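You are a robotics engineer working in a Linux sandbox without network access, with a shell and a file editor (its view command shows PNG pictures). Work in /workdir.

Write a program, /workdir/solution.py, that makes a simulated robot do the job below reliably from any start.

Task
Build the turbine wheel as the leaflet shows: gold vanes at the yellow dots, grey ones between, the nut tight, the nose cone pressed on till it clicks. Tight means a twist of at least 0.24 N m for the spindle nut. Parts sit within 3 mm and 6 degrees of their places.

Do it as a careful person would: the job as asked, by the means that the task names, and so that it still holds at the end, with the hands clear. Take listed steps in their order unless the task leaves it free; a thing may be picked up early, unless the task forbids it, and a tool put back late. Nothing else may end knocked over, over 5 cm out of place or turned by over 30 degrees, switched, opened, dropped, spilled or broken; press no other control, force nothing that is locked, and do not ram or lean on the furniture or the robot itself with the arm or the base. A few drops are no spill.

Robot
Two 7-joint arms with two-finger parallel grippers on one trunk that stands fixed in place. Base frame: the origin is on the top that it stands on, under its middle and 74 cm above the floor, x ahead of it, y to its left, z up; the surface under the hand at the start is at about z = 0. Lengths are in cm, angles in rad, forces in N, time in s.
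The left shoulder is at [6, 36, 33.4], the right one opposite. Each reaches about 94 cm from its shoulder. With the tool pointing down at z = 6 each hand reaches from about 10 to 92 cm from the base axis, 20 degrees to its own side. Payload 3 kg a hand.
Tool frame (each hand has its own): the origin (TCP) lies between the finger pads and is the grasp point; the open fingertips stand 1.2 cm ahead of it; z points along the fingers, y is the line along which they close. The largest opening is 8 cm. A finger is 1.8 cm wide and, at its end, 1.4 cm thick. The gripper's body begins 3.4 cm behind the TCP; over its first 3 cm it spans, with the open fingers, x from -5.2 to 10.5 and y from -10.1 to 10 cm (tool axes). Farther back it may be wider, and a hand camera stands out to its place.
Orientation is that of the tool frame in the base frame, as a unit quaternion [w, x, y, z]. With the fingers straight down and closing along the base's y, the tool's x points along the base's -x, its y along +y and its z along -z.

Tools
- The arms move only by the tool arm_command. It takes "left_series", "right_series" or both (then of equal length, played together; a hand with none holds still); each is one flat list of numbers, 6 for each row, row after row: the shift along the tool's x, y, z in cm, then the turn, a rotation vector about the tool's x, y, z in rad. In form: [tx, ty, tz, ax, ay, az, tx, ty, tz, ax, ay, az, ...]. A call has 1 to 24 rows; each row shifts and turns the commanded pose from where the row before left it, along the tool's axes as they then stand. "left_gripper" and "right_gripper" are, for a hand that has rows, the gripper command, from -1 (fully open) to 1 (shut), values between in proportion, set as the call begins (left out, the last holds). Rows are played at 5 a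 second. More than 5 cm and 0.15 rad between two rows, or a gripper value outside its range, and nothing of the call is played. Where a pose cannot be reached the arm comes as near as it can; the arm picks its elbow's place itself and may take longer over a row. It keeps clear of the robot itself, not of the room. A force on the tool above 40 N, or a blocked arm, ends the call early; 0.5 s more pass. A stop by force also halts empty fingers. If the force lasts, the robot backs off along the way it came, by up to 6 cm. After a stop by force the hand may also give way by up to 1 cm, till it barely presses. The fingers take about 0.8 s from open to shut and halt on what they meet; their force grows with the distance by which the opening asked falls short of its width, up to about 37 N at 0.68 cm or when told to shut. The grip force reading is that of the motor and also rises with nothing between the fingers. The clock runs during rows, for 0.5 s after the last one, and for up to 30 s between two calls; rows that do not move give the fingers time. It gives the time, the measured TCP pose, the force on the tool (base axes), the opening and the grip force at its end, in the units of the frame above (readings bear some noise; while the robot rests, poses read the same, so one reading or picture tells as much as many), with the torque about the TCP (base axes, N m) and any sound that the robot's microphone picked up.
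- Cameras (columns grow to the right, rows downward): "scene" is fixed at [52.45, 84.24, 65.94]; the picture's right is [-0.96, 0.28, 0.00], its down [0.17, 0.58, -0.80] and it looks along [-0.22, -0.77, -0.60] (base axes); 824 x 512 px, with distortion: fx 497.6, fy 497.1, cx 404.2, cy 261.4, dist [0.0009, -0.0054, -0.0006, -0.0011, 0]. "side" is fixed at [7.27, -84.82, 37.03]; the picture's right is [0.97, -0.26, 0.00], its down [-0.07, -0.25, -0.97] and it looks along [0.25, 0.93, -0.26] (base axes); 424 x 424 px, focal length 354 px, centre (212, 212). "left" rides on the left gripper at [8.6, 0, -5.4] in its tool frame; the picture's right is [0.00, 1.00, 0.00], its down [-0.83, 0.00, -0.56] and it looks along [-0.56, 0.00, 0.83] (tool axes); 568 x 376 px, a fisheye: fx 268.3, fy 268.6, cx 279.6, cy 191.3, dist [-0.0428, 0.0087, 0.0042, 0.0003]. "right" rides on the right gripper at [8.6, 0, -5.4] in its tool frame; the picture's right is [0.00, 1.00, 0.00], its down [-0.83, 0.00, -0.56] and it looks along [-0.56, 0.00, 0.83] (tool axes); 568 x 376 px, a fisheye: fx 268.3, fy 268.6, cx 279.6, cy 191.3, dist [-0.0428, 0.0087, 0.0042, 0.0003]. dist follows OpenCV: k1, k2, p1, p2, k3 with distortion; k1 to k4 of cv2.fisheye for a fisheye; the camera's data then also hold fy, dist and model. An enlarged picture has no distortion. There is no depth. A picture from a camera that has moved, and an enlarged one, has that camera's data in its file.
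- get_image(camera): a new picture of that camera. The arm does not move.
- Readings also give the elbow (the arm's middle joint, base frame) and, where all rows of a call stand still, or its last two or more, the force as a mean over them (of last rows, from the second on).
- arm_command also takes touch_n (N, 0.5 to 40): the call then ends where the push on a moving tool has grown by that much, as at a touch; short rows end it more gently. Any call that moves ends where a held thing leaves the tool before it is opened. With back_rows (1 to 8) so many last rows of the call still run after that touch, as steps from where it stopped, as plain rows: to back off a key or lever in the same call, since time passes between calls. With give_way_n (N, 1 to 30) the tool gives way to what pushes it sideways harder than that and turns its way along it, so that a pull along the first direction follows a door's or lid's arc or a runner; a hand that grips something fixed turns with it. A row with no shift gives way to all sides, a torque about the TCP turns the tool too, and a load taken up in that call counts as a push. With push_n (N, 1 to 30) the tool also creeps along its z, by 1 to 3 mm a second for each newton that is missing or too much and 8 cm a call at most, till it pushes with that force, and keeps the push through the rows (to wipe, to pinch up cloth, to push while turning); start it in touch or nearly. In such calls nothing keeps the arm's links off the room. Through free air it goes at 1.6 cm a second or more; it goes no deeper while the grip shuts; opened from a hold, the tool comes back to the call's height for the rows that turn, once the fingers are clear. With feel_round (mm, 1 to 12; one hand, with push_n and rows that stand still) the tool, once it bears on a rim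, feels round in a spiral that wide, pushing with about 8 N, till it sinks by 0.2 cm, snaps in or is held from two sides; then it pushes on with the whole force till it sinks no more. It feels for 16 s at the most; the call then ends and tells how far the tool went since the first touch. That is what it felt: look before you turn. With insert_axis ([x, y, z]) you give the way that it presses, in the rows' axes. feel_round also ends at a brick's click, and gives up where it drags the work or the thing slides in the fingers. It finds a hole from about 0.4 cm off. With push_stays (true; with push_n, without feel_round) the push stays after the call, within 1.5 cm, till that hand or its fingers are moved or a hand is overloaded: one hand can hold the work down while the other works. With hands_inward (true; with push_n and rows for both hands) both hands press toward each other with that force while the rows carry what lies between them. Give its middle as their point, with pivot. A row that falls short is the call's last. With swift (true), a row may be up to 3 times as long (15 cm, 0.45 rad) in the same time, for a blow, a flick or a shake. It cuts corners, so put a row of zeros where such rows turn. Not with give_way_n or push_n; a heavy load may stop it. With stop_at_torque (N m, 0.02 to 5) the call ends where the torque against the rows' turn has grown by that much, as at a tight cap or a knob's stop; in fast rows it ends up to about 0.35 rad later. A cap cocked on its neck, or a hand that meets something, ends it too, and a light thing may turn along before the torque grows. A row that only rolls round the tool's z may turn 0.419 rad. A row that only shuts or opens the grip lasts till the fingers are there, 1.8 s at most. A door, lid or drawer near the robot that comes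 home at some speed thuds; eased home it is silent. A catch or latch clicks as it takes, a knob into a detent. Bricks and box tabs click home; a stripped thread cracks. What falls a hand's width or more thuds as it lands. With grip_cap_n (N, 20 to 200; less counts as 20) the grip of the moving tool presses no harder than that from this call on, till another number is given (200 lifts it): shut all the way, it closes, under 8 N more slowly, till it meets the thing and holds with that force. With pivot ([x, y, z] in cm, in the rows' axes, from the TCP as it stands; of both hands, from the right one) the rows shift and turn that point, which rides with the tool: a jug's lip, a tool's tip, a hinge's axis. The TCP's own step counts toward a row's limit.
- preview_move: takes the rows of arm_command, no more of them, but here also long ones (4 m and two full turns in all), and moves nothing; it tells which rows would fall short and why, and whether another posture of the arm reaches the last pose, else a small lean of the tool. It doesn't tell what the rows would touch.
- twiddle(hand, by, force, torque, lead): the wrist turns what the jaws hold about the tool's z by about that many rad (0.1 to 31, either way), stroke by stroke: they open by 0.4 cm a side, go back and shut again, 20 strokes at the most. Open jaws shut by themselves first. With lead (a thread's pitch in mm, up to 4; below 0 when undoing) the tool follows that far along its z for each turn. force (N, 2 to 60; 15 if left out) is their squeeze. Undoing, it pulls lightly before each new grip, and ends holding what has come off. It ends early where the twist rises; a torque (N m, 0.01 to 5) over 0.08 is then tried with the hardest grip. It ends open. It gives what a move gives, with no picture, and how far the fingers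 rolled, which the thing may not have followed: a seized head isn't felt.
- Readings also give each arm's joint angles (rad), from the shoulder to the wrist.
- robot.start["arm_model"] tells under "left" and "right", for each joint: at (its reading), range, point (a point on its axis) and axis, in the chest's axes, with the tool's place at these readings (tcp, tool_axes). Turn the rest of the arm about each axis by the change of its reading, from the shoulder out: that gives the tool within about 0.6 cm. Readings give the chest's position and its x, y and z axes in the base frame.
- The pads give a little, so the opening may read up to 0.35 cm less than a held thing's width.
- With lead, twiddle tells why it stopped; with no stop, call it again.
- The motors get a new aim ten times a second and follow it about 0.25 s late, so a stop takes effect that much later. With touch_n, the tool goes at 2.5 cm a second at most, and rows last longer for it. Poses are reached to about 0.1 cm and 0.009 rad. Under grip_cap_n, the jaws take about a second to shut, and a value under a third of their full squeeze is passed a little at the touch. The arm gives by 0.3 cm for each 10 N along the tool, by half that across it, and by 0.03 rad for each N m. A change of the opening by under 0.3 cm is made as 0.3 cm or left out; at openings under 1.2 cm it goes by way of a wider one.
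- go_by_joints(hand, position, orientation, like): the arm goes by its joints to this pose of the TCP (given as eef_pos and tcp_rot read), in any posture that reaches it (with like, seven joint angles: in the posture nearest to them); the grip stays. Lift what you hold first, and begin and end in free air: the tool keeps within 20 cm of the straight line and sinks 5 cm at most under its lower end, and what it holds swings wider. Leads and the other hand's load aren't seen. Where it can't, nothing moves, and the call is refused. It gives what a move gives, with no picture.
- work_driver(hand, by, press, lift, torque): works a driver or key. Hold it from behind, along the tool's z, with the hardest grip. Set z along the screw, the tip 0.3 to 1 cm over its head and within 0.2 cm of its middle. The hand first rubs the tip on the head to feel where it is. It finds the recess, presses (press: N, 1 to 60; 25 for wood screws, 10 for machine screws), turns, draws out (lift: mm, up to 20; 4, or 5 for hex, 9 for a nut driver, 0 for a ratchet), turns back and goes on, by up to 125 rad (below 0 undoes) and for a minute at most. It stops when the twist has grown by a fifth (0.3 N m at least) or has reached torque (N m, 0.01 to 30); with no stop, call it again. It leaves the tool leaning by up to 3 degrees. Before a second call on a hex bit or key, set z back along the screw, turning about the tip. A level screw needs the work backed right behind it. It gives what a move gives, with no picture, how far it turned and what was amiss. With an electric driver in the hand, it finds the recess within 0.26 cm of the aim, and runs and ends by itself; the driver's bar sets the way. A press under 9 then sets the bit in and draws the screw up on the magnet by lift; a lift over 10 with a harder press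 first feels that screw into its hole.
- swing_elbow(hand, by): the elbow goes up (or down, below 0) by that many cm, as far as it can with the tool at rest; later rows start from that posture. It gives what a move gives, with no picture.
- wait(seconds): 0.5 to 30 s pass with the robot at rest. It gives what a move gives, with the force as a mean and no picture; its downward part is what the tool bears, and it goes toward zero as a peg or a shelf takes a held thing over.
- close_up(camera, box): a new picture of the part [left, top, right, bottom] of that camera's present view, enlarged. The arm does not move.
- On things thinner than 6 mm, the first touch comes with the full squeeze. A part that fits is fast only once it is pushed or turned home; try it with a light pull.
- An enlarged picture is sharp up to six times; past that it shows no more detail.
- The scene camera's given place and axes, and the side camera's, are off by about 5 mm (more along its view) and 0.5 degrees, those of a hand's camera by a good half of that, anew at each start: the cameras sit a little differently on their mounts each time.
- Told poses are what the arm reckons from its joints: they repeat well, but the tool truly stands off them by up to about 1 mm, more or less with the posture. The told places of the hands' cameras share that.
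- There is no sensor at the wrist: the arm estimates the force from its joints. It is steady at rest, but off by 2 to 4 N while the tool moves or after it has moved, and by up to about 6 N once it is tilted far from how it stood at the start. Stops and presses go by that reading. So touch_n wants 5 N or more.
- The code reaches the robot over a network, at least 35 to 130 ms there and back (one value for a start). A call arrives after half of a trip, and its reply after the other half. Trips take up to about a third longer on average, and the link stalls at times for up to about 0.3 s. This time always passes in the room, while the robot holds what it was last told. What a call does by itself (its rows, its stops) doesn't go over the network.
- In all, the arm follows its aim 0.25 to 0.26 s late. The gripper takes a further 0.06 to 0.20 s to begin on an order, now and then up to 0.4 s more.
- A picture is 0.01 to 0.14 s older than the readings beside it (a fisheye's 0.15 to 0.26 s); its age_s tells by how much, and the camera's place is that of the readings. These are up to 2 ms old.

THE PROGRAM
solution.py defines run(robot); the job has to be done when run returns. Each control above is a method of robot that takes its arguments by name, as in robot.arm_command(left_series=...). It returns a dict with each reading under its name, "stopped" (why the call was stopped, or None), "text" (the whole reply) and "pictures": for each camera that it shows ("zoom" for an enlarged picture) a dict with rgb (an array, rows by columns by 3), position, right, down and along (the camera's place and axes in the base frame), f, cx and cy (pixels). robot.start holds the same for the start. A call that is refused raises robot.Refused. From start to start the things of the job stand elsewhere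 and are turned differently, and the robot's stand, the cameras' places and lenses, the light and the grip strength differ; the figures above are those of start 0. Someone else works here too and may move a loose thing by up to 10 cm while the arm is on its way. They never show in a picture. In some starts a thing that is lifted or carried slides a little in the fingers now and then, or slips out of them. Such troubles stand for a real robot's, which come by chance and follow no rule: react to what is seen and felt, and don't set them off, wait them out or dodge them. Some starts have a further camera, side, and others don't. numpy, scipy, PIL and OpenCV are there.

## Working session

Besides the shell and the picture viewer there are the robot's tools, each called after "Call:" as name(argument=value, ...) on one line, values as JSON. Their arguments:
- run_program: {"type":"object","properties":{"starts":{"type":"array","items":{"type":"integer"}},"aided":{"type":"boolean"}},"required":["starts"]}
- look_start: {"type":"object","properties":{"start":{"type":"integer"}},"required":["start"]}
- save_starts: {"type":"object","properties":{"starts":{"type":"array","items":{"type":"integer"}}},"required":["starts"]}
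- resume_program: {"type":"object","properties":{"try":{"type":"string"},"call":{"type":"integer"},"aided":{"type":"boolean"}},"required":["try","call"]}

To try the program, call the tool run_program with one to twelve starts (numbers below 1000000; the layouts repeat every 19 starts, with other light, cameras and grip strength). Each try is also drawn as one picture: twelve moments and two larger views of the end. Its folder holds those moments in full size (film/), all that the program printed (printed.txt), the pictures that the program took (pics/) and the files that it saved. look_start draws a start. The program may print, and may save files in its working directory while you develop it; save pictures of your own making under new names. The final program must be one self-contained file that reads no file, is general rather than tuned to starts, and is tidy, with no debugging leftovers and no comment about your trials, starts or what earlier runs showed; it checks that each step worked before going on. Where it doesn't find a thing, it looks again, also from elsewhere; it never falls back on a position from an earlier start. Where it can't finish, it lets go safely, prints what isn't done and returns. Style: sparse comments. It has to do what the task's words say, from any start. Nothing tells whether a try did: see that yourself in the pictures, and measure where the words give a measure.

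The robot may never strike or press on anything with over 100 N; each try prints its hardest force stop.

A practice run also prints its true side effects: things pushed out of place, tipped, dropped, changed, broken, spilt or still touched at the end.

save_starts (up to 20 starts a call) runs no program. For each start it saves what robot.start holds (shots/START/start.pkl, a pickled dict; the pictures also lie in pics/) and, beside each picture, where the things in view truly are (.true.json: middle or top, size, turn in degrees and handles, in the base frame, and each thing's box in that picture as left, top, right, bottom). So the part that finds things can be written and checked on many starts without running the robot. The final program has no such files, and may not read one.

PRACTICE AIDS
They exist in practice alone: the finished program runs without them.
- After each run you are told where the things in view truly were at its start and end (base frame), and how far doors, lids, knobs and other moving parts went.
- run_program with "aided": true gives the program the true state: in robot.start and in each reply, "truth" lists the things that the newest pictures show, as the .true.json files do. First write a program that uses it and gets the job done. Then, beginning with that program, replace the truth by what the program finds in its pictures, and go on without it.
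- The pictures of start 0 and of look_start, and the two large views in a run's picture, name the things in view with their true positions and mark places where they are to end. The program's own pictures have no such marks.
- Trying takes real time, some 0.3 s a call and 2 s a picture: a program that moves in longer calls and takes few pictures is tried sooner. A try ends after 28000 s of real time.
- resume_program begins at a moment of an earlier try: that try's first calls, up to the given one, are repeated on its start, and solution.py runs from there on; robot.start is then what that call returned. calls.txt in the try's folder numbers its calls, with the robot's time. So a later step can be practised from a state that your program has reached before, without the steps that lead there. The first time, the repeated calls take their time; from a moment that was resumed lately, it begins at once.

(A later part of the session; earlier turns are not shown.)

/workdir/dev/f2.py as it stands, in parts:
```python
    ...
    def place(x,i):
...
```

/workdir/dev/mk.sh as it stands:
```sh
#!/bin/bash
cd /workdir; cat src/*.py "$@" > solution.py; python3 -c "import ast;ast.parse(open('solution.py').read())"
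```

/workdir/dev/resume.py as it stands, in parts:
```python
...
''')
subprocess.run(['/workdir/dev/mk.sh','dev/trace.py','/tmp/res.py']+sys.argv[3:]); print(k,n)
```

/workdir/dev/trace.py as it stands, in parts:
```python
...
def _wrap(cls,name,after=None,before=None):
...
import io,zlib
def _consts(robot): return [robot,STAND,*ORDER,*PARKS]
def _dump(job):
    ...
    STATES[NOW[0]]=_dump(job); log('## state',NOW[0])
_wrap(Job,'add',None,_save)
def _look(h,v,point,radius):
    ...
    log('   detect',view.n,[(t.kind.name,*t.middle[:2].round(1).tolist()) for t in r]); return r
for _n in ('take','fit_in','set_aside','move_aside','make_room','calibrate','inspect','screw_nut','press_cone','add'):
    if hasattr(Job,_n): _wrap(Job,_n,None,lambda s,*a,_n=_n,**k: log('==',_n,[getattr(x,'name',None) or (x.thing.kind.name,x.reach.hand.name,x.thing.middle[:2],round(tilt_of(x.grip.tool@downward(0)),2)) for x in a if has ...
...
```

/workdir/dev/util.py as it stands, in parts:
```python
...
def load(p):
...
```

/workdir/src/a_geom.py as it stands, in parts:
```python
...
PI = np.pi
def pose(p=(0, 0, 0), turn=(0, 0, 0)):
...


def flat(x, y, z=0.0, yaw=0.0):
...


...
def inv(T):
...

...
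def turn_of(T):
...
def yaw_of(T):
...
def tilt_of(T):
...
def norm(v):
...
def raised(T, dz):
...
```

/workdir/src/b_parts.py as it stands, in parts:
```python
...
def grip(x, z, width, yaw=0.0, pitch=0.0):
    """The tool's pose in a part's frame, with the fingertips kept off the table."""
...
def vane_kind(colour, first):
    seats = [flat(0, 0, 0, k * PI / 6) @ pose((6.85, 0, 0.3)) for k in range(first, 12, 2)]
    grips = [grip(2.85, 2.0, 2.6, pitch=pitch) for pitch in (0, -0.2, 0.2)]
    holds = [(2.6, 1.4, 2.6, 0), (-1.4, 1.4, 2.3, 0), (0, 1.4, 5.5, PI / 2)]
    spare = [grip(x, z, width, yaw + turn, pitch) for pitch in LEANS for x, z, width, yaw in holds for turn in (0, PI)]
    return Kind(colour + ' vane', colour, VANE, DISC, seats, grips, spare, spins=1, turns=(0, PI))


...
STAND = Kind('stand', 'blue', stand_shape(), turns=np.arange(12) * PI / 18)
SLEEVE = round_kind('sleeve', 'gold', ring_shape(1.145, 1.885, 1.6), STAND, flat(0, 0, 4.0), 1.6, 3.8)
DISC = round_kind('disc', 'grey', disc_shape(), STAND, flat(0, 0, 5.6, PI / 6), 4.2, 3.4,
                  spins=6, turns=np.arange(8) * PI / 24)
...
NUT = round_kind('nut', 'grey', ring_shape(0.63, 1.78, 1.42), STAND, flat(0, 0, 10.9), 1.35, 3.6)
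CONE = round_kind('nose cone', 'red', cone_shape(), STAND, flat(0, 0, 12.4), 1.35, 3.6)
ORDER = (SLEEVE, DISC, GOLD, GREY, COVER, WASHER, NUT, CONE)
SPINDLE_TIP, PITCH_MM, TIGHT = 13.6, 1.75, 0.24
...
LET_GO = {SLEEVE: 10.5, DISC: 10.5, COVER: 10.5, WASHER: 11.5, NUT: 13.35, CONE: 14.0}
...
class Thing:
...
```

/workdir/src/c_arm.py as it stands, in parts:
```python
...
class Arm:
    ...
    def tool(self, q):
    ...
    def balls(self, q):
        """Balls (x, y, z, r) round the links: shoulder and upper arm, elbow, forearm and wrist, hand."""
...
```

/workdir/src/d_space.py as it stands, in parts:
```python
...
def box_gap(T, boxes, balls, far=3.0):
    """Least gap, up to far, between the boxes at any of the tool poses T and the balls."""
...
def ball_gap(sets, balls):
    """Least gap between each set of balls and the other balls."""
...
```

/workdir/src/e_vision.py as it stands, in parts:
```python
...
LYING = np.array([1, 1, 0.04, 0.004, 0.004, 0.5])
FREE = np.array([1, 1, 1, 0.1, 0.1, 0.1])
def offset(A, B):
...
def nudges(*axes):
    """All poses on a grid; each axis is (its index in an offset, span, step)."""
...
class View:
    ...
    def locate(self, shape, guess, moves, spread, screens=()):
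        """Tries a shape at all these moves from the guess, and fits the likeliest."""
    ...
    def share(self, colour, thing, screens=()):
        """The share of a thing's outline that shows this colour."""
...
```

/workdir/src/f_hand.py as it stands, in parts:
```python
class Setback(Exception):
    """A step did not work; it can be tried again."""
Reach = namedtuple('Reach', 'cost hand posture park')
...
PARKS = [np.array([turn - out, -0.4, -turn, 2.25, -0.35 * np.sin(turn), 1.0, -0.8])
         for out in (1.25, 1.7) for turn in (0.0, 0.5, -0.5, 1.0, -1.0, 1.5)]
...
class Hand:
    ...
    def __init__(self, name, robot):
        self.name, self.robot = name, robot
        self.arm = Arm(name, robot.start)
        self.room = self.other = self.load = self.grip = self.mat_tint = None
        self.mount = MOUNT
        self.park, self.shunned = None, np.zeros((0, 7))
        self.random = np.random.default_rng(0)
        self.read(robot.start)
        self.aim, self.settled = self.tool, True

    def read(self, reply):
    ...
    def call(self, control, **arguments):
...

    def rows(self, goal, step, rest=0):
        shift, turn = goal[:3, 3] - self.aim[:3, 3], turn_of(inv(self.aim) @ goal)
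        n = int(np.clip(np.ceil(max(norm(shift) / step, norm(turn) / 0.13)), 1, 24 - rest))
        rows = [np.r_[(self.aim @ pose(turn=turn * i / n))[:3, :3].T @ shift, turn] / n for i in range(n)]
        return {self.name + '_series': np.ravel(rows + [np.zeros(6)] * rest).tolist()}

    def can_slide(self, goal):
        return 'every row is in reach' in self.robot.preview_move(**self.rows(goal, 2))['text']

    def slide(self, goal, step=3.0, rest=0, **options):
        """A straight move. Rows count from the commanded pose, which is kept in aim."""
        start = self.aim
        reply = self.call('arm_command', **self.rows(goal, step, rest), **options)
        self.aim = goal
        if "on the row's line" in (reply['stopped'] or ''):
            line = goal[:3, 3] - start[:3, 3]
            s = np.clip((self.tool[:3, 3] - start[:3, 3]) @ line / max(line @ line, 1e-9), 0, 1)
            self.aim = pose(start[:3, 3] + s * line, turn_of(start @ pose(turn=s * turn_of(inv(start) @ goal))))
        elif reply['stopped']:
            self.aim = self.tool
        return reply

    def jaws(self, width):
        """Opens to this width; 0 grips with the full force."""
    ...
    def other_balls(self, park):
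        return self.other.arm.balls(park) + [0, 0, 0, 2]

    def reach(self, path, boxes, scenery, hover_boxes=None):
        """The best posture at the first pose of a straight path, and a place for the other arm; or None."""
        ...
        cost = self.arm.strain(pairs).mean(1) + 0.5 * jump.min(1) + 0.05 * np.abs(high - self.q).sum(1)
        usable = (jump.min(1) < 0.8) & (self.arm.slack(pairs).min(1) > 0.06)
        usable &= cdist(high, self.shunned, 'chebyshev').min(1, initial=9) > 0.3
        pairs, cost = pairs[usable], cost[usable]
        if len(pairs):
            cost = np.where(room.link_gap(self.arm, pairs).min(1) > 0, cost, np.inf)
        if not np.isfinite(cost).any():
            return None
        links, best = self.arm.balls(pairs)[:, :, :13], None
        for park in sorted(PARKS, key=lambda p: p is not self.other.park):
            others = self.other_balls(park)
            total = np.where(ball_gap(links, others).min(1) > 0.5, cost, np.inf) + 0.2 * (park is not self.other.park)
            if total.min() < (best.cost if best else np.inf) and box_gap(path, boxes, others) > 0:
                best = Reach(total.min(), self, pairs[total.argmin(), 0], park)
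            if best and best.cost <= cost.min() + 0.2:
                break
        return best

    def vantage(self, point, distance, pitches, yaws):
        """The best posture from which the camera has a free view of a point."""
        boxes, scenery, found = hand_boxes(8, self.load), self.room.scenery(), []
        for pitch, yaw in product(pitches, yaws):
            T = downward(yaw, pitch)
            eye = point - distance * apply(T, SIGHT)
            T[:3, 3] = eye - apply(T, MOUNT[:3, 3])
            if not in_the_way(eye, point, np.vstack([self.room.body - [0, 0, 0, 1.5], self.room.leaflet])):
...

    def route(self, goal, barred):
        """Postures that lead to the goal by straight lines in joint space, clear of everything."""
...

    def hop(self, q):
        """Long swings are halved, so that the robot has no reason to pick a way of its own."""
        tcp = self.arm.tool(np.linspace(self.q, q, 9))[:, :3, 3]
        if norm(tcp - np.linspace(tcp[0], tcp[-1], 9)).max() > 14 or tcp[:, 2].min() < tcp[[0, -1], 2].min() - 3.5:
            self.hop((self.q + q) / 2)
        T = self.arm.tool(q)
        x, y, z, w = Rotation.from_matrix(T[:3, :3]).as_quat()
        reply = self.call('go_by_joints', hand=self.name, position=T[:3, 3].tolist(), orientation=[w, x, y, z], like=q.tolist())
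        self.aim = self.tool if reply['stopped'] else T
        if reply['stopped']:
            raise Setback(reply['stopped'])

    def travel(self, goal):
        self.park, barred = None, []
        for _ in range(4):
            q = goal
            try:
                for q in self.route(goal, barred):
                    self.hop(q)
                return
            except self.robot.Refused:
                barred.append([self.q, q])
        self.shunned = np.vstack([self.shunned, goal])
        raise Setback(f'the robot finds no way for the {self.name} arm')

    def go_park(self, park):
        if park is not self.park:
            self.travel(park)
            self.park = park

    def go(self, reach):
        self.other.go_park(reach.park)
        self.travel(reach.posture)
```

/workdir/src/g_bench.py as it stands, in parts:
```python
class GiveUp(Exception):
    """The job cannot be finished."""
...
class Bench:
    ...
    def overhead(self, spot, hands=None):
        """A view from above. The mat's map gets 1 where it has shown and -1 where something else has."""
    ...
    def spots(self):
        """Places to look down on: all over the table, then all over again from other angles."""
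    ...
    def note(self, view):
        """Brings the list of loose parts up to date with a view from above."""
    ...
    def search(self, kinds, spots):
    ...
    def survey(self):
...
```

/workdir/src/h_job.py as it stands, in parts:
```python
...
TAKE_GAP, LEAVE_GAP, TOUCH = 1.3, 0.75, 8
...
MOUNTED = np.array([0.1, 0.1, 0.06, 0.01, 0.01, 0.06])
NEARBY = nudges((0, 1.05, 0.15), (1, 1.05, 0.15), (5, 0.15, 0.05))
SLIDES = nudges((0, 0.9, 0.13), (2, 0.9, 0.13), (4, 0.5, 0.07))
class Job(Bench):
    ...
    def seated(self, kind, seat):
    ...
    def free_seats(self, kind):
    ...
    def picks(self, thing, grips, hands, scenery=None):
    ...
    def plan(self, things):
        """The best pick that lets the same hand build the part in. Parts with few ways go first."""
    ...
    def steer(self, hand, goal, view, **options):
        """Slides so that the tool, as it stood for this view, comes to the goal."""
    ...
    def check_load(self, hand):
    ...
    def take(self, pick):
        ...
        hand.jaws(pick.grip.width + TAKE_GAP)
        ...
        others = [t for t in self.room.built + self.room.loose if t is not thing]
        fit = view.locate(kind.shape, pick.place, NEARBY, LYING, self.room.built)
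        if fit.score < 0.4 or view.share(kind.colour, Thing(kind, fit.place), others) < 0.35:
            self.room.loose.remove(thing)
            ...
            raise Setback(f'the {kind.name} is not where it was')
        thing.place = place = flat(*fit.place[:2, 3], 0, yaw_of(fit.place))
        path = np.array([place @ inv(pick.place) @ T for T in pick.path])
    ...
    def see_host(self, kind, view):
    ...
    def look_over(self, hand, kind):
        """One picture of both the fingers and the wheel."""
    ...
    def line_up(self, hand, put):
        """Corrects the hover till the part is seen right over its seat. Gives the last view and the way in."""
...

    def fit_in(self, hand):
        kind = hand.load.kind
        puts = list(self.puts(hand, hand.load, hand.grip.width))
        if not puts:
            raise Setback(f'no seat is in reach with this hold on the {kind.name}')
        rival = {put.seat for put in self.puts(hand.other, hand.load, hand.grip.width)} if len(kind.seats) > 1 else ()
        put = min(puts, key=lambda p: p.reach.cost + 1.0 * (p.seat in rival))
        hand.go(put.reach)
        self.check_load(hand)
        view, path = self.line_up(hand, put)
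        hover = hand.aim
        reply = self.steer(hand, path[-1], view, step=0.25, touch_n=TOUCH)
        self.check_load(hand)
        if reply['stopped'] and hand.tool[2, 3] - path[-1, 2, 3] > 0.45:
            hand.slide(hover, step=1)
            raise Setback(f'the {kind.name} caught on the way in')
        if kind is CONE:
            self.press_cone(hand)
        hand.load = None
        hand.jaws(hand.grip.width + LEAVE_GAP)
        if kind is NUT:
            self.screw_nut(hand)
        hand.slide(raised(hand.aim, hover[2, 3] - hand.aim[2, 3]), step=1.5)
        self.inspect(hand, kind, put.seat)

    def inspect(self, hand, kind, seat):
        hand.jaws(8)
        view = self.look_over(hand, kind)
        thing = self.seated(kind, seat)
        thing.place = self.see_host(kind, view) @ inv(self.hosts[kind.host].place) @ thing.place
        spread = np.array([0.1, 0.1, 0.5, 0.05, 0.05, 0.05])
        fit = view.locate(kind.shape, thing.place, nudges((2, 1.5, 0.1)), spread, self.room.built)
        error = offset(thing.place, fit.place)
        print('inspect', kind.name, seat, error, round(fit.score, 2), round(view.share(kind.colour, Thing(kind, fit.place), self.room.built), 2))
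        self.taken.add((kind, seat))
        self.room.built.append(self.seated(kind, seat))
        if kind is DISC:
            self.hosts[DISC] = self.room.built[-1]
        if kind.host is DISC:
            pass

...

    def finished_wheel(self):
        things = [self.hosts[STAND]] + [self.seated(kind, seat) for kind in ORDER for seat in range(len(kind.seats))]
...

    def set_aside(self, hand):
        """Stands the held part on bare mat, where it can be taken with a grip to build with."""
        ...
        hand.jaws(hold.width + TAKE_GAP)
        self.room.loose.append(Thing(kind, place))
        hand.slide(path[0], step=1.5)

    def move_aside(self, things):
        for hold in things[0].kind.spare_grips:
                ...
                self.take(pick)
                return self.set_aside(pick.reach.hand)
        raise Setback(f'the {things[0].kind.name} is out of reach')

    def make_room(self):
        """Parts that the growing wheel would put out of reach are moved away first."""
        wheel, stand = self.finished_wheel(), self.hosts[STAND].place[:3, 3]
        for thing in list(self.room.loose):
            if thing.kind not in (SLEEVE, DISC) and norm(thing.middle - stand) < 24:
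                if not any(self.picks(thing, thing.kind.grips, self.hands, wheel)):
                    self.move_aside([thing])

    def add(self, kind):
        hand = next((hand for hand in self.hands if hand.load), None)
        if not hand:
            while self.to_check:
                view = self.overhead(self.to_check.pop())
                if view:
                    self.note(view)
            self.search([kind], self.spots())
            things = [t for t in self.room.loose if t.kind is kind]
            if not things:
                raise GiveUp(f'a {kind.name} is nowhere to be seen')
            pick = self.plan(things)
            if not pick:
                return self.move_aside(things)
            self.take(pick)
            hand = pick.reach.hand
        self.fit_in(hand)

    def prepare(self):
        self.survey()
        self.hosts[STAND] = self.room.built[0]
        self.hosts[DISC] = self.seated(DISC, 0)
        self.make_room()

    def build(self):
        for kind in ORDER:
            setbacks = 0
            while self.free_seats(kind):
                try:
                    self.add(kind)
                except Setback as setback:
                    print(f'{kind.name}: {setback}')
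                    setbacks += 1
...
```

Call:
resume_program(try="runs/025_start3", call=62)

```text
start 3: the program ran to its end; ended at 115 s after 14 calls; force stops 0; side effects: turbine leaflet is still touched; picture: runs/026_start3/film.png
truly, at the start (base frame, cm): brass sleeve middle [55.8, 30.4, 0.8], turned 151.0 degrees; turbine disc middle [48.8, 18.0, 2.1], turned -106.0 degrees; gold turbine vane middle [21.9, 5.0, 1.1], turned 54.0 degrees; grey turbine vane middle [29.5, 8.7, 1.1], turned 85.0 degrees; gold turbine vane middle [31.8, 25.9, 1.1], turned 80.0 degrees; grey turbine vane middle [35.5, 13.8, 1.1], turned -72.0 degrees; gold turbine vane middle [38.0, 27.5, 1.1], turned 92.0 degrees; grey turbine vane middle [25.8, 21.3, 1.1], turned 106.0 degrees; gold turbine vane middle [31.6, -14.0, 1.1], turned -75.0 degrees; grey turbine vane middle [16.3, -11.9, 1.1], turned -109.0 degrees; gold turbine vane middle [37.1, -13.6, 1.1], turned -83.0 degrees; grey turbine vane middle [32.2, -23.2, 1.1], turned -85.0 degrees; gold turbine vane middle [22.8, -21.3, 1.1], turned 85.0 degrees; grey turbine vane middle [38.3, -22.6, 1.1], turned -100.0 degrees; cover plate middle [49.9, -11.2, 1.0], turned -9.0 degrees; thick washer middle [26.4, -33.7, 0.5], turned 42.0 degrees
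truly, at the end (base frame, cm): brass sleeve middle [55.8, 30.4, 0.8], turned 151.0 degrees; turbine disc middle [48.8, 18.0, 2.1], turned -106.0 degrees; gold turbine vane middle [21.9, 5.0, 1.1], turned 54.0 degrees; grey turbine vane middle [24.9, -9.0, 1.1], turned -180.0 degrees; gold turbine vane middle [31.8, 25.9, 1.1], turned 80.0 degrees; grey turbine vane middle [35.5, 13.8, 1.1], turned -72.0 degrees; gold turbine vane middle [38.0, 27.5, 1.1], turned 92.0 degrees; grey turbine vane middle [25.8, 21.3, 1.1], turned 106.0 degrees; gold turbine vane middle [31.6, -14.0, 1.1], turned -75.0 degrees; grey turbine vane middle [16.3, -11.9, 1.1], turned -109.0 degrees; gold turbine vane middle [37.1, -13.6, 1.1], turned -83.0 degrees; grey turbine vane middle [32.2, -23.2, 1.1], turned -85.0 degrees; gold turbine vane middle [22.8, -21.3, 1.1], turned 85.0 degrees; grey turbine vane middle [38.3, -22.6, 1.1], turned -100.0 degrees; cover plate middle [49.9, -11.2, 1.0], turned -9.0 degrees; thick washer middle [26.4, -33.7, 0.5], turned 42.0 degrees
[ 0.36 -0.25  0.82  2.76  1.48  0.09 -0.24]
 NO [ 0.52  0.32  0.61  2.45  2.73 -0.46 -1.68] [22.34 -9.    9.45] it found no way there; nothing moved
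 NO [ 0.51  0.27  0.63  2.48  2.61 -0.4  -1.53] [24.66 -8.47 10.3 ] it found no way there; nothing moved
 NO [ 0.48  0.18  0.66  2.53  2.42 -0.32 -1.32] [27.67 -7.32 11.99] it found no way there; nothing moved
 NO [ 0.44  0.04  0.71  2.61  2.11 -0.18 -0.96] [30.94 -4.86 15.47] it found no way there; nothing moved
 ok [ 0.4  -0.1   0.77  2.68  1.79 -0.05 -0.6 ] [-0.07 -0.01  0.07  0.   -0.    0.01  0.01] 101.8
 ok [ 0.44  0.04  0.71  2.61  2.11 -0.18 -0.96] [-0.07 -0.    0.07  0.   -0.    0.    0.01] 103.0
 ok [ 0.48  0.18  0.66  2.53  2.42 -0.32 -1.32] [-0.03  0.    0.04  0.01 -0.04 -0.    0.04] 104.2
 ok [ 0.51  0.27  0.63  2.48  2.61 -0.4  -1.53] [-0.05  0.01  0.06  0.01 -0.05 -0.01  0.06] 105.3
 ok [ 0.52  0.32  0.61  2.45  2.73 -0.46 -1.68] [-0.05  0.01  0.07  0.01 -0.06 -0.01  0.06] 106.2
back
 NO [ 0.36 -0.25  0.82  2.76  1.48  0.09 -0.24] [30.82 -1.43 20.99] it found no way there; nothing moved
open
 ok [ 0.52  0.32  0.61  2.45  2.73 -0.46 -1.68] [-0.05  0.01  0.07  0.01 -0.06 -0.01  0.06] 108.5
 ok [ 0.36 -0.25  0.82  2.76  1.48  0.09 -0.24] [-0.01 -0.    0.02 -0.    0.01  0.   -0.01] 111.1
into the stand
 ok [ 0.54  0.7   0.02  1.66 -0.02  0.78 -2.58] [ 0.01 -0.05 -0.01  0.06 -0.05 -0.1   0.04] 115.0
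```

```bash
cd /workdir && python3 - <<'E'
p='src/f_hand.py'; s=open(p).read()
old=s[s.index("        links, best = self.arm.balls(pairs)"):s.index("    def vantage(")]
new='''        links, best = self.arm.balls(pairs)[:, :, :13], None
        for park in sorted(PARKS, key=lambda p: p is not self.other.park):
            if any(park is p and norm(at - path[0, :3, 3]) < 10 for at, p in self.crowded):
                continue
            others = self.other_balls(park)
            gap = np.minimum(ball_gap(links, others).min(1), box_gap(path, boxes, others, 8))
            total = np.where(gap > 0.5, cost, np.inf) + 0.2 * (park is not self.other.park) + 0.2 * np.maximum(8 - gap, 0)
            if total.min() < (best.cost if best else np.inf):
                best = Reach(total.min(), self, pairs[total.argmin(), 0], park)
            if best and best.cost <= cost.min() + 0.2:
                break
        return best

'''
s=s.replace(old,new)
s=s.replace("self.park, self.shunned = None, np.zeros((0, 7))","self.park, self.shunned, self.crowded = None, np.zeros((0, 7)), []")
old=s[s.index("    def hop(self"):s.index("    def go_park(")]
new='''    def hop(self, q):
        """Long swings are halved: the robot then keeps to the line, and lets a held part tilt on the way."""
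        tcp = self.arm.tool(np.linspace(self.q, q, 9))[:, :3, 3]
        if norm(tcp - np.linspace(tcp[0], tcp[-1], 9)).max() > 14 or tcp[:, 2].min() < tcp[[0, -1], 2].min() - 3.5:
            self.hop((self.q + q) / 2)
        T = self.arm.tool(q)
        x, y, z, w = Rotation.from_matrix(T[:3, :3]).as_quat()
        try:
            reply = self.call('go_by_joints', hand=self.name, position=T[:3, 3].tolist(),
                              orientation=[w, x, y, z], like=q.tolist())
        except self.robot.Refused:
            if not self.load or abs(q - self.q).max() < 0.4:
                raise
            self.hop((self.q + q) / 2)
            return self.hop(q)
        self.aim = self.tool if reply['stopped'] else T
        if reply['stopped']:
            raise Setback(reply['stopped'])

    def travel(self, goal):
        self.park, barred = None, []
        for _ in range(3):
            q = goal
            try:
                for q in self.route(goal, barred):
                    self.hop(q)
                return
            except self.robot.Refused:
                barred.append([self.q, q])
        self.shunned = np.vstack([self.shunned, goal])
        self.crowded.append((self.arm.tool(goal)[:3, 3], self.other.park))
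        raise Setback(f'the robot finds no way for the {self.name} arm')

'''
s=s.replace(old,new)
s=s.replace("self.other.arm.balls(park) + [0, 0, 0, 2]","self.other.arm.balls(park) + [0, 0, 0, 2]")
open(p,'w').write(s)

p='src/b_parts.py'; s=open(p).read()
s=s.replace("holds = [(2.6, 1.4, 2.6, 0), (-1.4, 1.4, 2.3, 0), (0, 1.4, 5.5, PI / 2)]",
"holds = [(2.6, 1.4, 2.6, 0), (-1.4, 1.4, 2.3, 0)] + [(0, 1.4, 5.65, PI / 2 + skew) for skew in (0, 0.3, -0.3)]")
open(p,'w').write(s)

p='src/h_job.py'; s=open(p).read()
old=s[s.index("    def fit_in(self"):s.index("    def finished_wheel(")]
new='''    def fit_in(self, hand):
        kind = hand.load.kind
        puts = list(self.puts(hand, hand.load, hand.grip.width))
        if not puts:
            raise Setback(f'no seat is in reach with this hold on the {kind.name}')
        rival = {put.seat for put in self.puts(hand.other, hand.load, hand.grip.width)} if len(kind.seats) > 1 else ()
        put = min(puts, key=lambda p: p.reach.cost + (p.seat in rival) + (kind is NUT) * abs(p.reach.posture[6] + 0.8))
        hand.go(put.reach)
        self.check_load(hand)
        view, path = self.line_up(hand, put)
        hover = hand.aim
        reply = self.steer(hand, path[-1], view, step=0.25, touch_n=TOUCH)
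        self.check_load(hand)
        if reply['stopped'] and hand.tool[2, 3] - path[-1, 2, 3] > 0.45:
            hand.slide(hover, step=1)
            raise Setback(f'the {kind.name} caught on the way in')
        clicked = kind is CONE and self.press(hand, 0.75)
        upright = path[-1] @ hand.load.place @ kind.grips[0].tool
        hand.load = None
        hand.jaws(hand.grip.width + LEAVE_GAP)
        if kind is NUT:
            self.steer(hand, raised(upright, LET_GO[NUT] - upright[2, 3]), view, step=0.3, touch_n=TOUCH)
            self.screw_nut(hand)
        hand.slide(raised(hand.aim, hover[2, 3] - hand.aim[2, 3]), step=1.5)
        if kind is CONE and not clicked:
            self.press_tip(hand, upright, view)
        self.inspect(hand, kind, put.seat)

    def inspect(self, hand, kind, seat):
        """A part that is not seen in its seat stays a loose part."""
        hand.jaws(8)
        view = self.look_over(hand, kind)
        thing = self.seated(kind, seat)
        wanted = self.see_host(kind, view) @ inv(self.hosts[kind.host].place) @ thing.place
        fit = view.locate(kind.shape, wanted, nudges((2, 0.2, 0.1)), SEATED, self.room.built)
        error = offset(wanted, fit.place)
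        if fit.score < 0.45 or view.share(kind.colour, Thing(kind, fit.place), self.room.built) < 0.5:
            fit = view.locate(kind.shape, raised(wanted, 3), nudges((2, 3, 0.1), (4, 0.2, 0.05)), FREE, self.room.built)
        elif norm(error[:3]) < 0.25 and norm(error[3:5]) < 0.09:
            self.taken.add((kind, seat))
            self.room.built.append(thing)
            if kind is DISC:
                self.hosts[DISC] = thing
            return
        if fit.score > 0.45:
            self.room.loose.append(Thing(kind, fit.place))
        self.to_check.append(thing.middle)
        raise Setback(f'the {kind.name} is not in its seat')

    def screw_nut(self, hand):
        for _ in range(5):
            reply = hand.call('twiddle', hand=hand.name, by=31, force=15, torque=TIGHT + 0.01, lead=PITCH_MM)
            hand.aim = hand.tool
            if 'torque' in (reply['stopped'] or ''):
                break
        middle = hand.aim
        for _ in range(5):
            hand.slide(middle @ flat(0, 0, 0, -0.6), turn=0.4)
            hand.jaws(0)
            hand.slide(middle @ flat(0, 0, 0, 0.6), turn=0.4)
            twist = hand.twist
            hand.jaws(hand.grip.width + LEAVE_GAP)
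            print('twist', round(twist, 2), round(hand.twist, 2))
        hand.slide(middle, turn=0.4)

    def press(self, hand, depth):
        """Presses down by steps till a click is heard, and takes the push off again."""
        start = hand.aim
        for down in np.arange(0.15, depth + 0.01, 0.15):
            reply = hand.slide(raised(start, -down), step=0.1)
            if reply.get('heard') or reply['stopped']:
                break
        hand.slide(raised(start, hand.tool[2, 3] - start[2, 3]))
        return bool(reply.get('heard'))

    def press_tip(self, hand, upright, view):
        tip = raised(upright, CONE.seats[0][2, 3] + CONE.high[2] + 1.3 - upright[2, 3])
        self.steer(hand, raised(tip, 2.5), view)
        hand.jaws(0)
        self.steer(hand, tip, view, step=0.2, touch_n=TOUCH)
        self.press(hand, 1.05)
        self.steer(hand, raised(tip, 2.5), view)

'''
s=s.replace(old,new)
s=s.replace("NEARBY =","SEATED = np.array([0.15, 0.1, 0.5, 0.05, 0.05, 0.05])\nNEARBY =")
old=s[s.index("    def make_room(self"):]
new='''    def make_room(self):
        """Moves away one part that the growing wheel would put out of reach. False if there is none."""
        wheel, stand = self.finished_wheel(), self.hosts[STAND].place[:3, 3]
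        for thing in self.room.loose:
            if thing.kind not in (SLEEVE, DISC) and norm(thing.middle - stand) < 24:
                if not any(self.picks(thing, thing.kind.grips, self.hands, wheel)) and self.move_aside([thing]):
                    return True
        return False

    def add(self, kind):
        """Takes the next step toward filling the seats of a kind of part. False if they are all filled."""
        if not self.free_seats(kind):
            return False
        if not self.holder():
            self.search([kind], self.spots())
            things = [t for t in self.room.loose if t.kind is kind]
            if not things:
                raise GiveUp(f'a {kind.name} is nowhere to be seen')
            pick = self.plan(things)
            if not pick:
                if self.move_aside(things):
                    return True
                raise Setback(f'the {kind.name} is out of reach')
            self.take(pick)
        self.fit_in(self.holder())
        return True

    def holder(self):
        return next((hand for hand in self.hands if hand.load), None)

    def persist(self, step, tries=12):
        """Repeats a step till it has nothing left to do. A hold that fails twice is given up for a new one."""
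        setbacks = in_a_row = 0
        for _ in range(40):
            try:
                hand = self.holder()
                if hand:
                    self.check_load(hand)
                    if in_a_row > 1 or hand.grip not in hand.load.kind.grips or step == self.make_room:
                        self.set_aside(hand)
                while self.to_check and not self.holder():
                    view = self.overhead(self.to_check.pop())
                    if view:
                        self.note(view)
                if not step():
                    return
                in_a_row = 0
            except Setback as setback:
                print(f'Trying again: {setback}.')
                setbacks, in_a_row = setbacks + 1, (in_a_row + 1) * bool(self.holder())
                if setbacks > tries:
                    raise GiveUp(setback)
        raise GiveUp('no headway')

    def prepare(self):
        self.survey()
        self.hosts[STAND] = self.room.built[0]
        self.hosts[DISC] = self.seated(DISC, 0)

    def build(self):
        self.persist(self.make_room)
        for kind in ORDER:
            self.persist(lambda: self.add(kind))


def run(robot):
    job = Job(robot)
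    try:
        job.prepare()
        job.build()
    except GiveUp as reason:
        print('Not finished:', reason)
'''
s=s.replace(old,new)
s=s.replace("""                return self.set_aside(pick.reach.hand)
        raise Setback(f'the {things[0].kind.name} is out of reach')
""","""                self.set_aside(pick.reach.hand)
                return True
        return False
""")
s=s.replace("""        fit = view.locate(kind.shape, pick.place, NEARBY, LYING, self.room.built)
""","""        lying = pick.place[2, 3] < 0.2 and tilt_of(pick.place) < 0.05
        fit = view.locate(kind.shape, pick.place, NEARBY, LYING if lying else FREE, self.room.built)
""").replace("thing.place = place = flat(*fit.place[:2, 3], 0, yaw_of(fit.place))","thing.place = place = flat(*fit.place[:2, 3], 0, yaw_of(fit.place)) if lying else fit.place")
s=s.replace("hand.grip not in hand.load.kind.grips","not any(hand.grip is g for g in hand.load.kind.grips)")
s=s.replace("""        self.room.loose.append(Thing(kind, place))
        hand.slide(path[0], step=1.5)
""","""        self.room.loose.append(Thing(kind, place))
        hand.slide(path[0], step=1.5)
        self.to_check.append(spot)
""")
open(p,'w').write(s)

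p='src/f_hand.py'; s=open(p).read()
old=s[s.index("    def rows(self"):s.index("    def can_slide(")]
new='''    def rows(self, goal, step, turn=0.13):
        shift, rotation = goal[:3, 3] - self.aim[:3, 3], turn_of(inv(self.aim) @ goal)
        n = int(np.clip(np.ceil(max(norm(shift) / step, norm(rotation) / turn) - 1e-6), 1, 24))
        rows = [np.r_[(self.aim @ pose(turn=rotation * i / n))[:3, :3].T @ shift, rotation] / n for i in range(n)]
        return {self.name + '_series': np.ravel(rows).tolist()}

'''
s=s.replace(old,new).replace("def slide(self, goal, step=3.0, rest=0, **options):","def slide(self, goal, step=3.0, turn=0.13, **options):").replace("self.rows(goal, step, rest)","self.rows(goal, step, turn)")
open(p,'w').write(s)

p='dev/trace.py'; s=open(p).read()
s=s.replace("_wrap(Job,'add',None,_save)","_wrap(Job,'add',None,_save); _wrap(Job,'make_room',None,_save)").replace("'press_cone'","'press','press_tip'")
s=s.replace("def _consts(robot): return [robot,STAND,*ORDER,*PARKS]","def _consts(robot): return [robot,STAND,*ORDER,*PARKS]+[g for k in ORDER for g in k.grips]")
open(p,'w').write(s)
E
dev/mk.sh dev/trace.py
```

```text
(no output)
```

Call:
run_program(starts=[0,7,11])

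```text
start 0: the program ran to its end; ended at 1211 s after 727 calls; force stops 0; side effects: none; picture: runs/027_start0/film.png
truly, at the start (base frame, cm): brass sleeve middle [45.7, 44.4, 0.8], turned -49.0 degrees; turbine disc middle [47.7, 18.6, 2.1], turned 90.0 degrees; gold turbine vane middle [23.7, 4.4, 1.1], turned 67.0 degrees; grey turbine vane middle [24.1, 18.2, 1.1], turned 117.0 degrees; gold turbine vane middle [30.2, 15.6, 1.1], turned 81.0 degrees; grey turbine vane middle [36.1, 14.3, 1.1], turned 101.0 degrees; gold turbine vane middle [35.0, 28.6, 1.1], turned 54.0 degrees; grey turbine vane middle [11.5, 15.5, 1.1], turned 126.0 degrees; gold turbine vane middle [18.1, -10.5, 1.1], turned -117.0 degrees; grey turbine vane middle [25.9, -5.8, 1.1], turned -109.0 degrees; gold turbine vane middle [47.4, -5.1, 1.1], turned -127.0 degrees; grey turbine vane middle [33.4, -13.5, 1.1], turned -56.0 degrees; gold turbine vane middle [30.4, -24.6, 1.1], turned -128.0 degrees; grey turbine vane middle [37.2, -29.1, 1.1], turned -86.0 degrees; cover plate middle [47.4, -20.4, 1.0], turned -8.0 degrees; thick washer middle [13.0, -18.9, 0.5], turned -145.0 degrees
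truly, at the end (base frame, cm): brass sleeve middle [37.5, 0.0, 4.8], turned -97.0 degrees; turbine disc middle [37.5, 0.0, 7.6], turned 148.0 degrees; gold turbine vane middle [43.3, -3.6, 6.9], turned -32.0 degrees; grey turbine vane middle [44.3, -0.3, 6.9], turned -2.0 degrees; gold turbine vane middle [37.2, -6.9, 6.9], turned -92.0 degrees; grey turbine vane middle [41.1, 5.8, 6.9], turned 58.0 degrees; gold turbine vane middle [43.5, 3.2, 6.9], turned 28.0 degrees; grey turbine vane middle [33.9, -5.8, 6.9], turned -122.0 degrees; gold turbine vane middle [37.7, 6.8, 6.9], turned 88.0 degrees; grey turbine vane middle [40.7, -6.0, 6.9], turned -62.0 degrees; gold turbine vane middle [31.5, -3.2, 6.9], turned -152.0 degrees; grey turbine vane middle [30.6, 0.2, 6.9], turned 179.0 degrees; gold turbine vane middle [31.7, 3.6, 6.9], turned 148.0 degrees; grey turbine vane middle [34.3, 6.0, 6.9], turned 118.0 degrees; cover plate middle [37.4, 0.0, 9.0], turned -70.0 degrees; thick washer middle [37.5, 0.1, 10.4], turned -111.0 degrees
Trying again: the fingers missed the sleeve.
twist 0.28 -0.03
twist 0.24 -0.02
twist 0.45 -0.14
twist 0.52 -0.01
twist 0.31 0.04

start 7: the program ran to its end; ended at 1523 s after 1055 calls; force stops 0; side effects: none; picture: runs/027_start7/film.png
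truly, at the start (base frame, cm): brass sleeve middle [8.5, 11.2, 0.8], turned 64.0 degrees; turbine disc middle [46.8, 32.9, 2.1], turned 13.0 degrees; gold turbine vane middle [11.6, 18.8, 1.1], turned 96.0 degrees; grey turbine vane middle [16.1, 12.7, 1.1], turned 89.0 degrees; gold turbine vane middle [19.6, 26.8, 1.1], turned 74.0 degrees; grey turbine vane middle [23.7, 12.9, 1.1], turned 60.0 degrees; gold turbine vane middle [30.8, 24.0, 1.1], turned 74.0 degrees; grey turbine vane middle [3.4, 22.9, 1.1], turned 132.0 degrees; gold turbine vane middle [21.9, -11.0, 1.1], turned -76.0 degrees; grey turbine vane middle [10.6, -15.1, 1.1], turned -73.0 degrees; gold turbine vane middle [39.5, -16.4, 1.1], turned -71.0 degrees; grey turbine vane middle [21.1, -24.9, 1.1], turned -89.0 degrees; gold turbine vane middle [4.3, -13.0, 1.1], turned -71.0 degrees; grey turbine vane middle [32.1, -13.6, 1.1], turned -55.0 degrees; cover plate middle [12.1, -1.2, 1.0], turned 170.0 degrees; thick washer middle [23.6, -42.2, 0.5], turned 122.0 degrees
truly, at the end (base frame, cm): brass sleeve middle [27.5, 0.0, 4.8], turned 33.0 degrees; turbine disc middle [27.5, 0.0, 7.7], turned -29.0 degrees; gold turbine vane middle [27.6, -6.9, 6.9], turned -88.0 degrees; grey turbine vane middle [34.3, 0.1, 6.9], turned 1.0 degrees; gold turbine vane middle [27.4, 6.8, 6.9], turned 91.0 degrees; grey turbine vane middle [30.8, 6.0, 6.9], turned 61.0 degrees; gold turbine vane middle [33.5, -3.3, 6.8], turned -29.0 degrees; grey turbine vane middle [23.9, 5.9, 6.9], turned 121.0 degrees; gold turbine vane middle [33.4, 3.5, 6.9], turned 31.0 degrees; grey turbine vane middle [20.6, -0.2, 6.9], turned -179.0 degrees; gold turbine vane middle [21.6, -3.6, 6.9], turned -149.0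 degrees; grey turbine vane middle [24.2, -6.0, 6.9], turned -119.0 degrees; gold turbine vane middle [21.5, 3.3, 6.9], turned 151.0 degrees; grey turbine vane middle [31.0, -5.9, 6.9], turned -59.0 degrees; cover plate middle [27.5, -0.1, 9.1], turned 134.0 degrees; thick washer middle [23.6, -42.2, 0.5], turned 122.0 degrees
Trying again: the disc slipped out of the fingers.
Trying again: the gold vane slipped out of the fingers.
Trying again: the robot finds no way for the left arm.
Trying again: the robot finds no way for the left arm.
Trying again: the robot finds no way for the left arm.
Trying again: the robot finds no way for the left arm.
Trying again: the robot finds no way for the left arm.
Trying again: the robot finds no way for the left arm.
Trying again: the robot finds no way for the left arm.
Trying again: the robot finds no way for the left arm.
Trying again: the robot finds no way for the left arm.
Trying again: the robot finds no way for the left arm.
Trying again: no seat is in reach with this hold on the grey vane.
Trying again: no seat is in reach with this hold on the grey vane.
Trying again: no seat is in reach with this hold on the grey vane.
Trying again: the grey vane slipped out of the fingers.
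Trying again: the robot finds no way for the right arm.
Trying again: the right arm cannot go on from this posture.
Trying again: the right arm cannot go on from this posture.
Trying again: the right arm cannot go on from this posture.
Trying again: the right arm cannot go on from this posture.
Trying again: the right arm cannot go on from this posture.
Trying again: the right arm cannot go on from this posture.
Trying again: the right arm cannot go on from this posture.
Trying again: the right arm cannot go on from this posture.
Trying again: the right arm cannot go on from this posture.
Trying again: no free way for the left arm.
Trying again: the robot finds no way for the left arm.
Trying again: the robot finds no way for the left arm.
Not finished: the robot finds no way for the left arm

start 11: the program ran to its end; ended at 1096 s after 820 calls; force stops 0; side effects: none; picture: runs/027_start11/film.png
truly, at the start (base frame, cm): brass sleeve middle [13.5, 60.5, 0.8], turned -127.0 degrees; turbine disc middle [51.0, 57.0, 2.1], turned -130.0 degrees; gold turbine vane middle [18.5, 40.7, 1.1], turned 110.0 degrees; grey turbine vane middle [38.9, 33.9, 1.1], turned 117.0 degrees; gold turbine vane middle [25.1, 52.6, 1.1], turned -126.0 degrees; grey turbine vane middle [22.8, 29.6, 1.1], turned 75.0 degrees; gold turbine vane middle [41.3, 42.5, 1.1], turned 104.0 degrees; grey turbine vane middle [10.3, 46.6, 1.1], turned 130.0 degrees; gold turbine vane middle [26.7, 15.1, 1.1], turned -115.0 degrees; grey turbine vane middle [21.4, 6.6, 1.1], turned -86.0 degrees; gold turbine vane middle [42.8, 9.9, 1.1], turned -70.0 degrees; grey turbine vane middle [27.5, -3.3, 1.1], turned -101.0 degrees; gold turbine vane middle [16.2, -1.5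, 1.1], turned -129.0 degrees; grey turbine vane middle [34.6, 4.1, 1.1], turned -109.0 degrees; cover plate middle [48.0, -6.4, 1.0], turned 36.0 degrees; thick washer middle [9.1, -6.5, 0.5], turned 86.0 degrees
truly, at the end (base frame, cm): brass sleeve middle [32.5, 25.0, 4.8], turned -127.0 degrees; turbine disc middle [32.5, 25.0, 7.7], turned 150.0 degrees; gold turbine vane middle [32.5, 18.1, 6.9], turned -91.0 degrees; grey turbine vane middle [12.9, 6.0, 1.1], turned 0.0 degrees; gold turbine vane middle [19.3, 14.8, 1.2], turned -177.0 degrees; grey turbine vane middle [22.8, 29.6, 1.1], turned 75.0 degrees; gold turbine vane middle [32.5, 31.9, 6.8], turned 90.0 degrees; grey turbine vane middle [10.3, 46.6, 1.1], turned 130.0 degrees; gold turbine vane middle [26.5, 21.6, 6.9], turned -150.0 degrees; grey turbine vane middle [21.4, 6.6, 1.1], turned -86.0 degrees; gold turbine vane middle [38.4, 21.5, 6.8], turned -30.0 degrees; grey turbine vane middle [27.5, -3.3, 1.1], turned -101.0 degrees; gold turbine vane middle [38.5, 28.4, 6.9], turned 29.0 degrees; grey turbine vane middle [34.6, 4.1, 1.1], turned -109.0 degrees; cover plate middle [48.0, -6.4, 1.0], turned 36.0 degrees; thick washer middle [9.1, -6.5, 0.5], turned 86.0 degrees
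Trying again: the fingers missed the gold vane.
Trying again: the gold vane slipped out of the fingers.
Trying again: the gold vane is not where it was.
Trying again: the right arm cannot go on from this posture.
Trying again: the gold vane is not where it was.
Trying again: the gold vane is not where it was.
Trying again: the fingers missed the gold vane.
Trying again: the fingers missed the gold vane.
Trying again: the gold vane is not where it was.
Trying again: the fingers missed the gold vane.
Trying again: the fingers missed the gold vane.
Trying again: the fingers missed the gold vane.
Trying again: the fingers missed the gold vane.
Trying again: the gold vane is not where it was.
Not finished: the gold vane is not where it was
```

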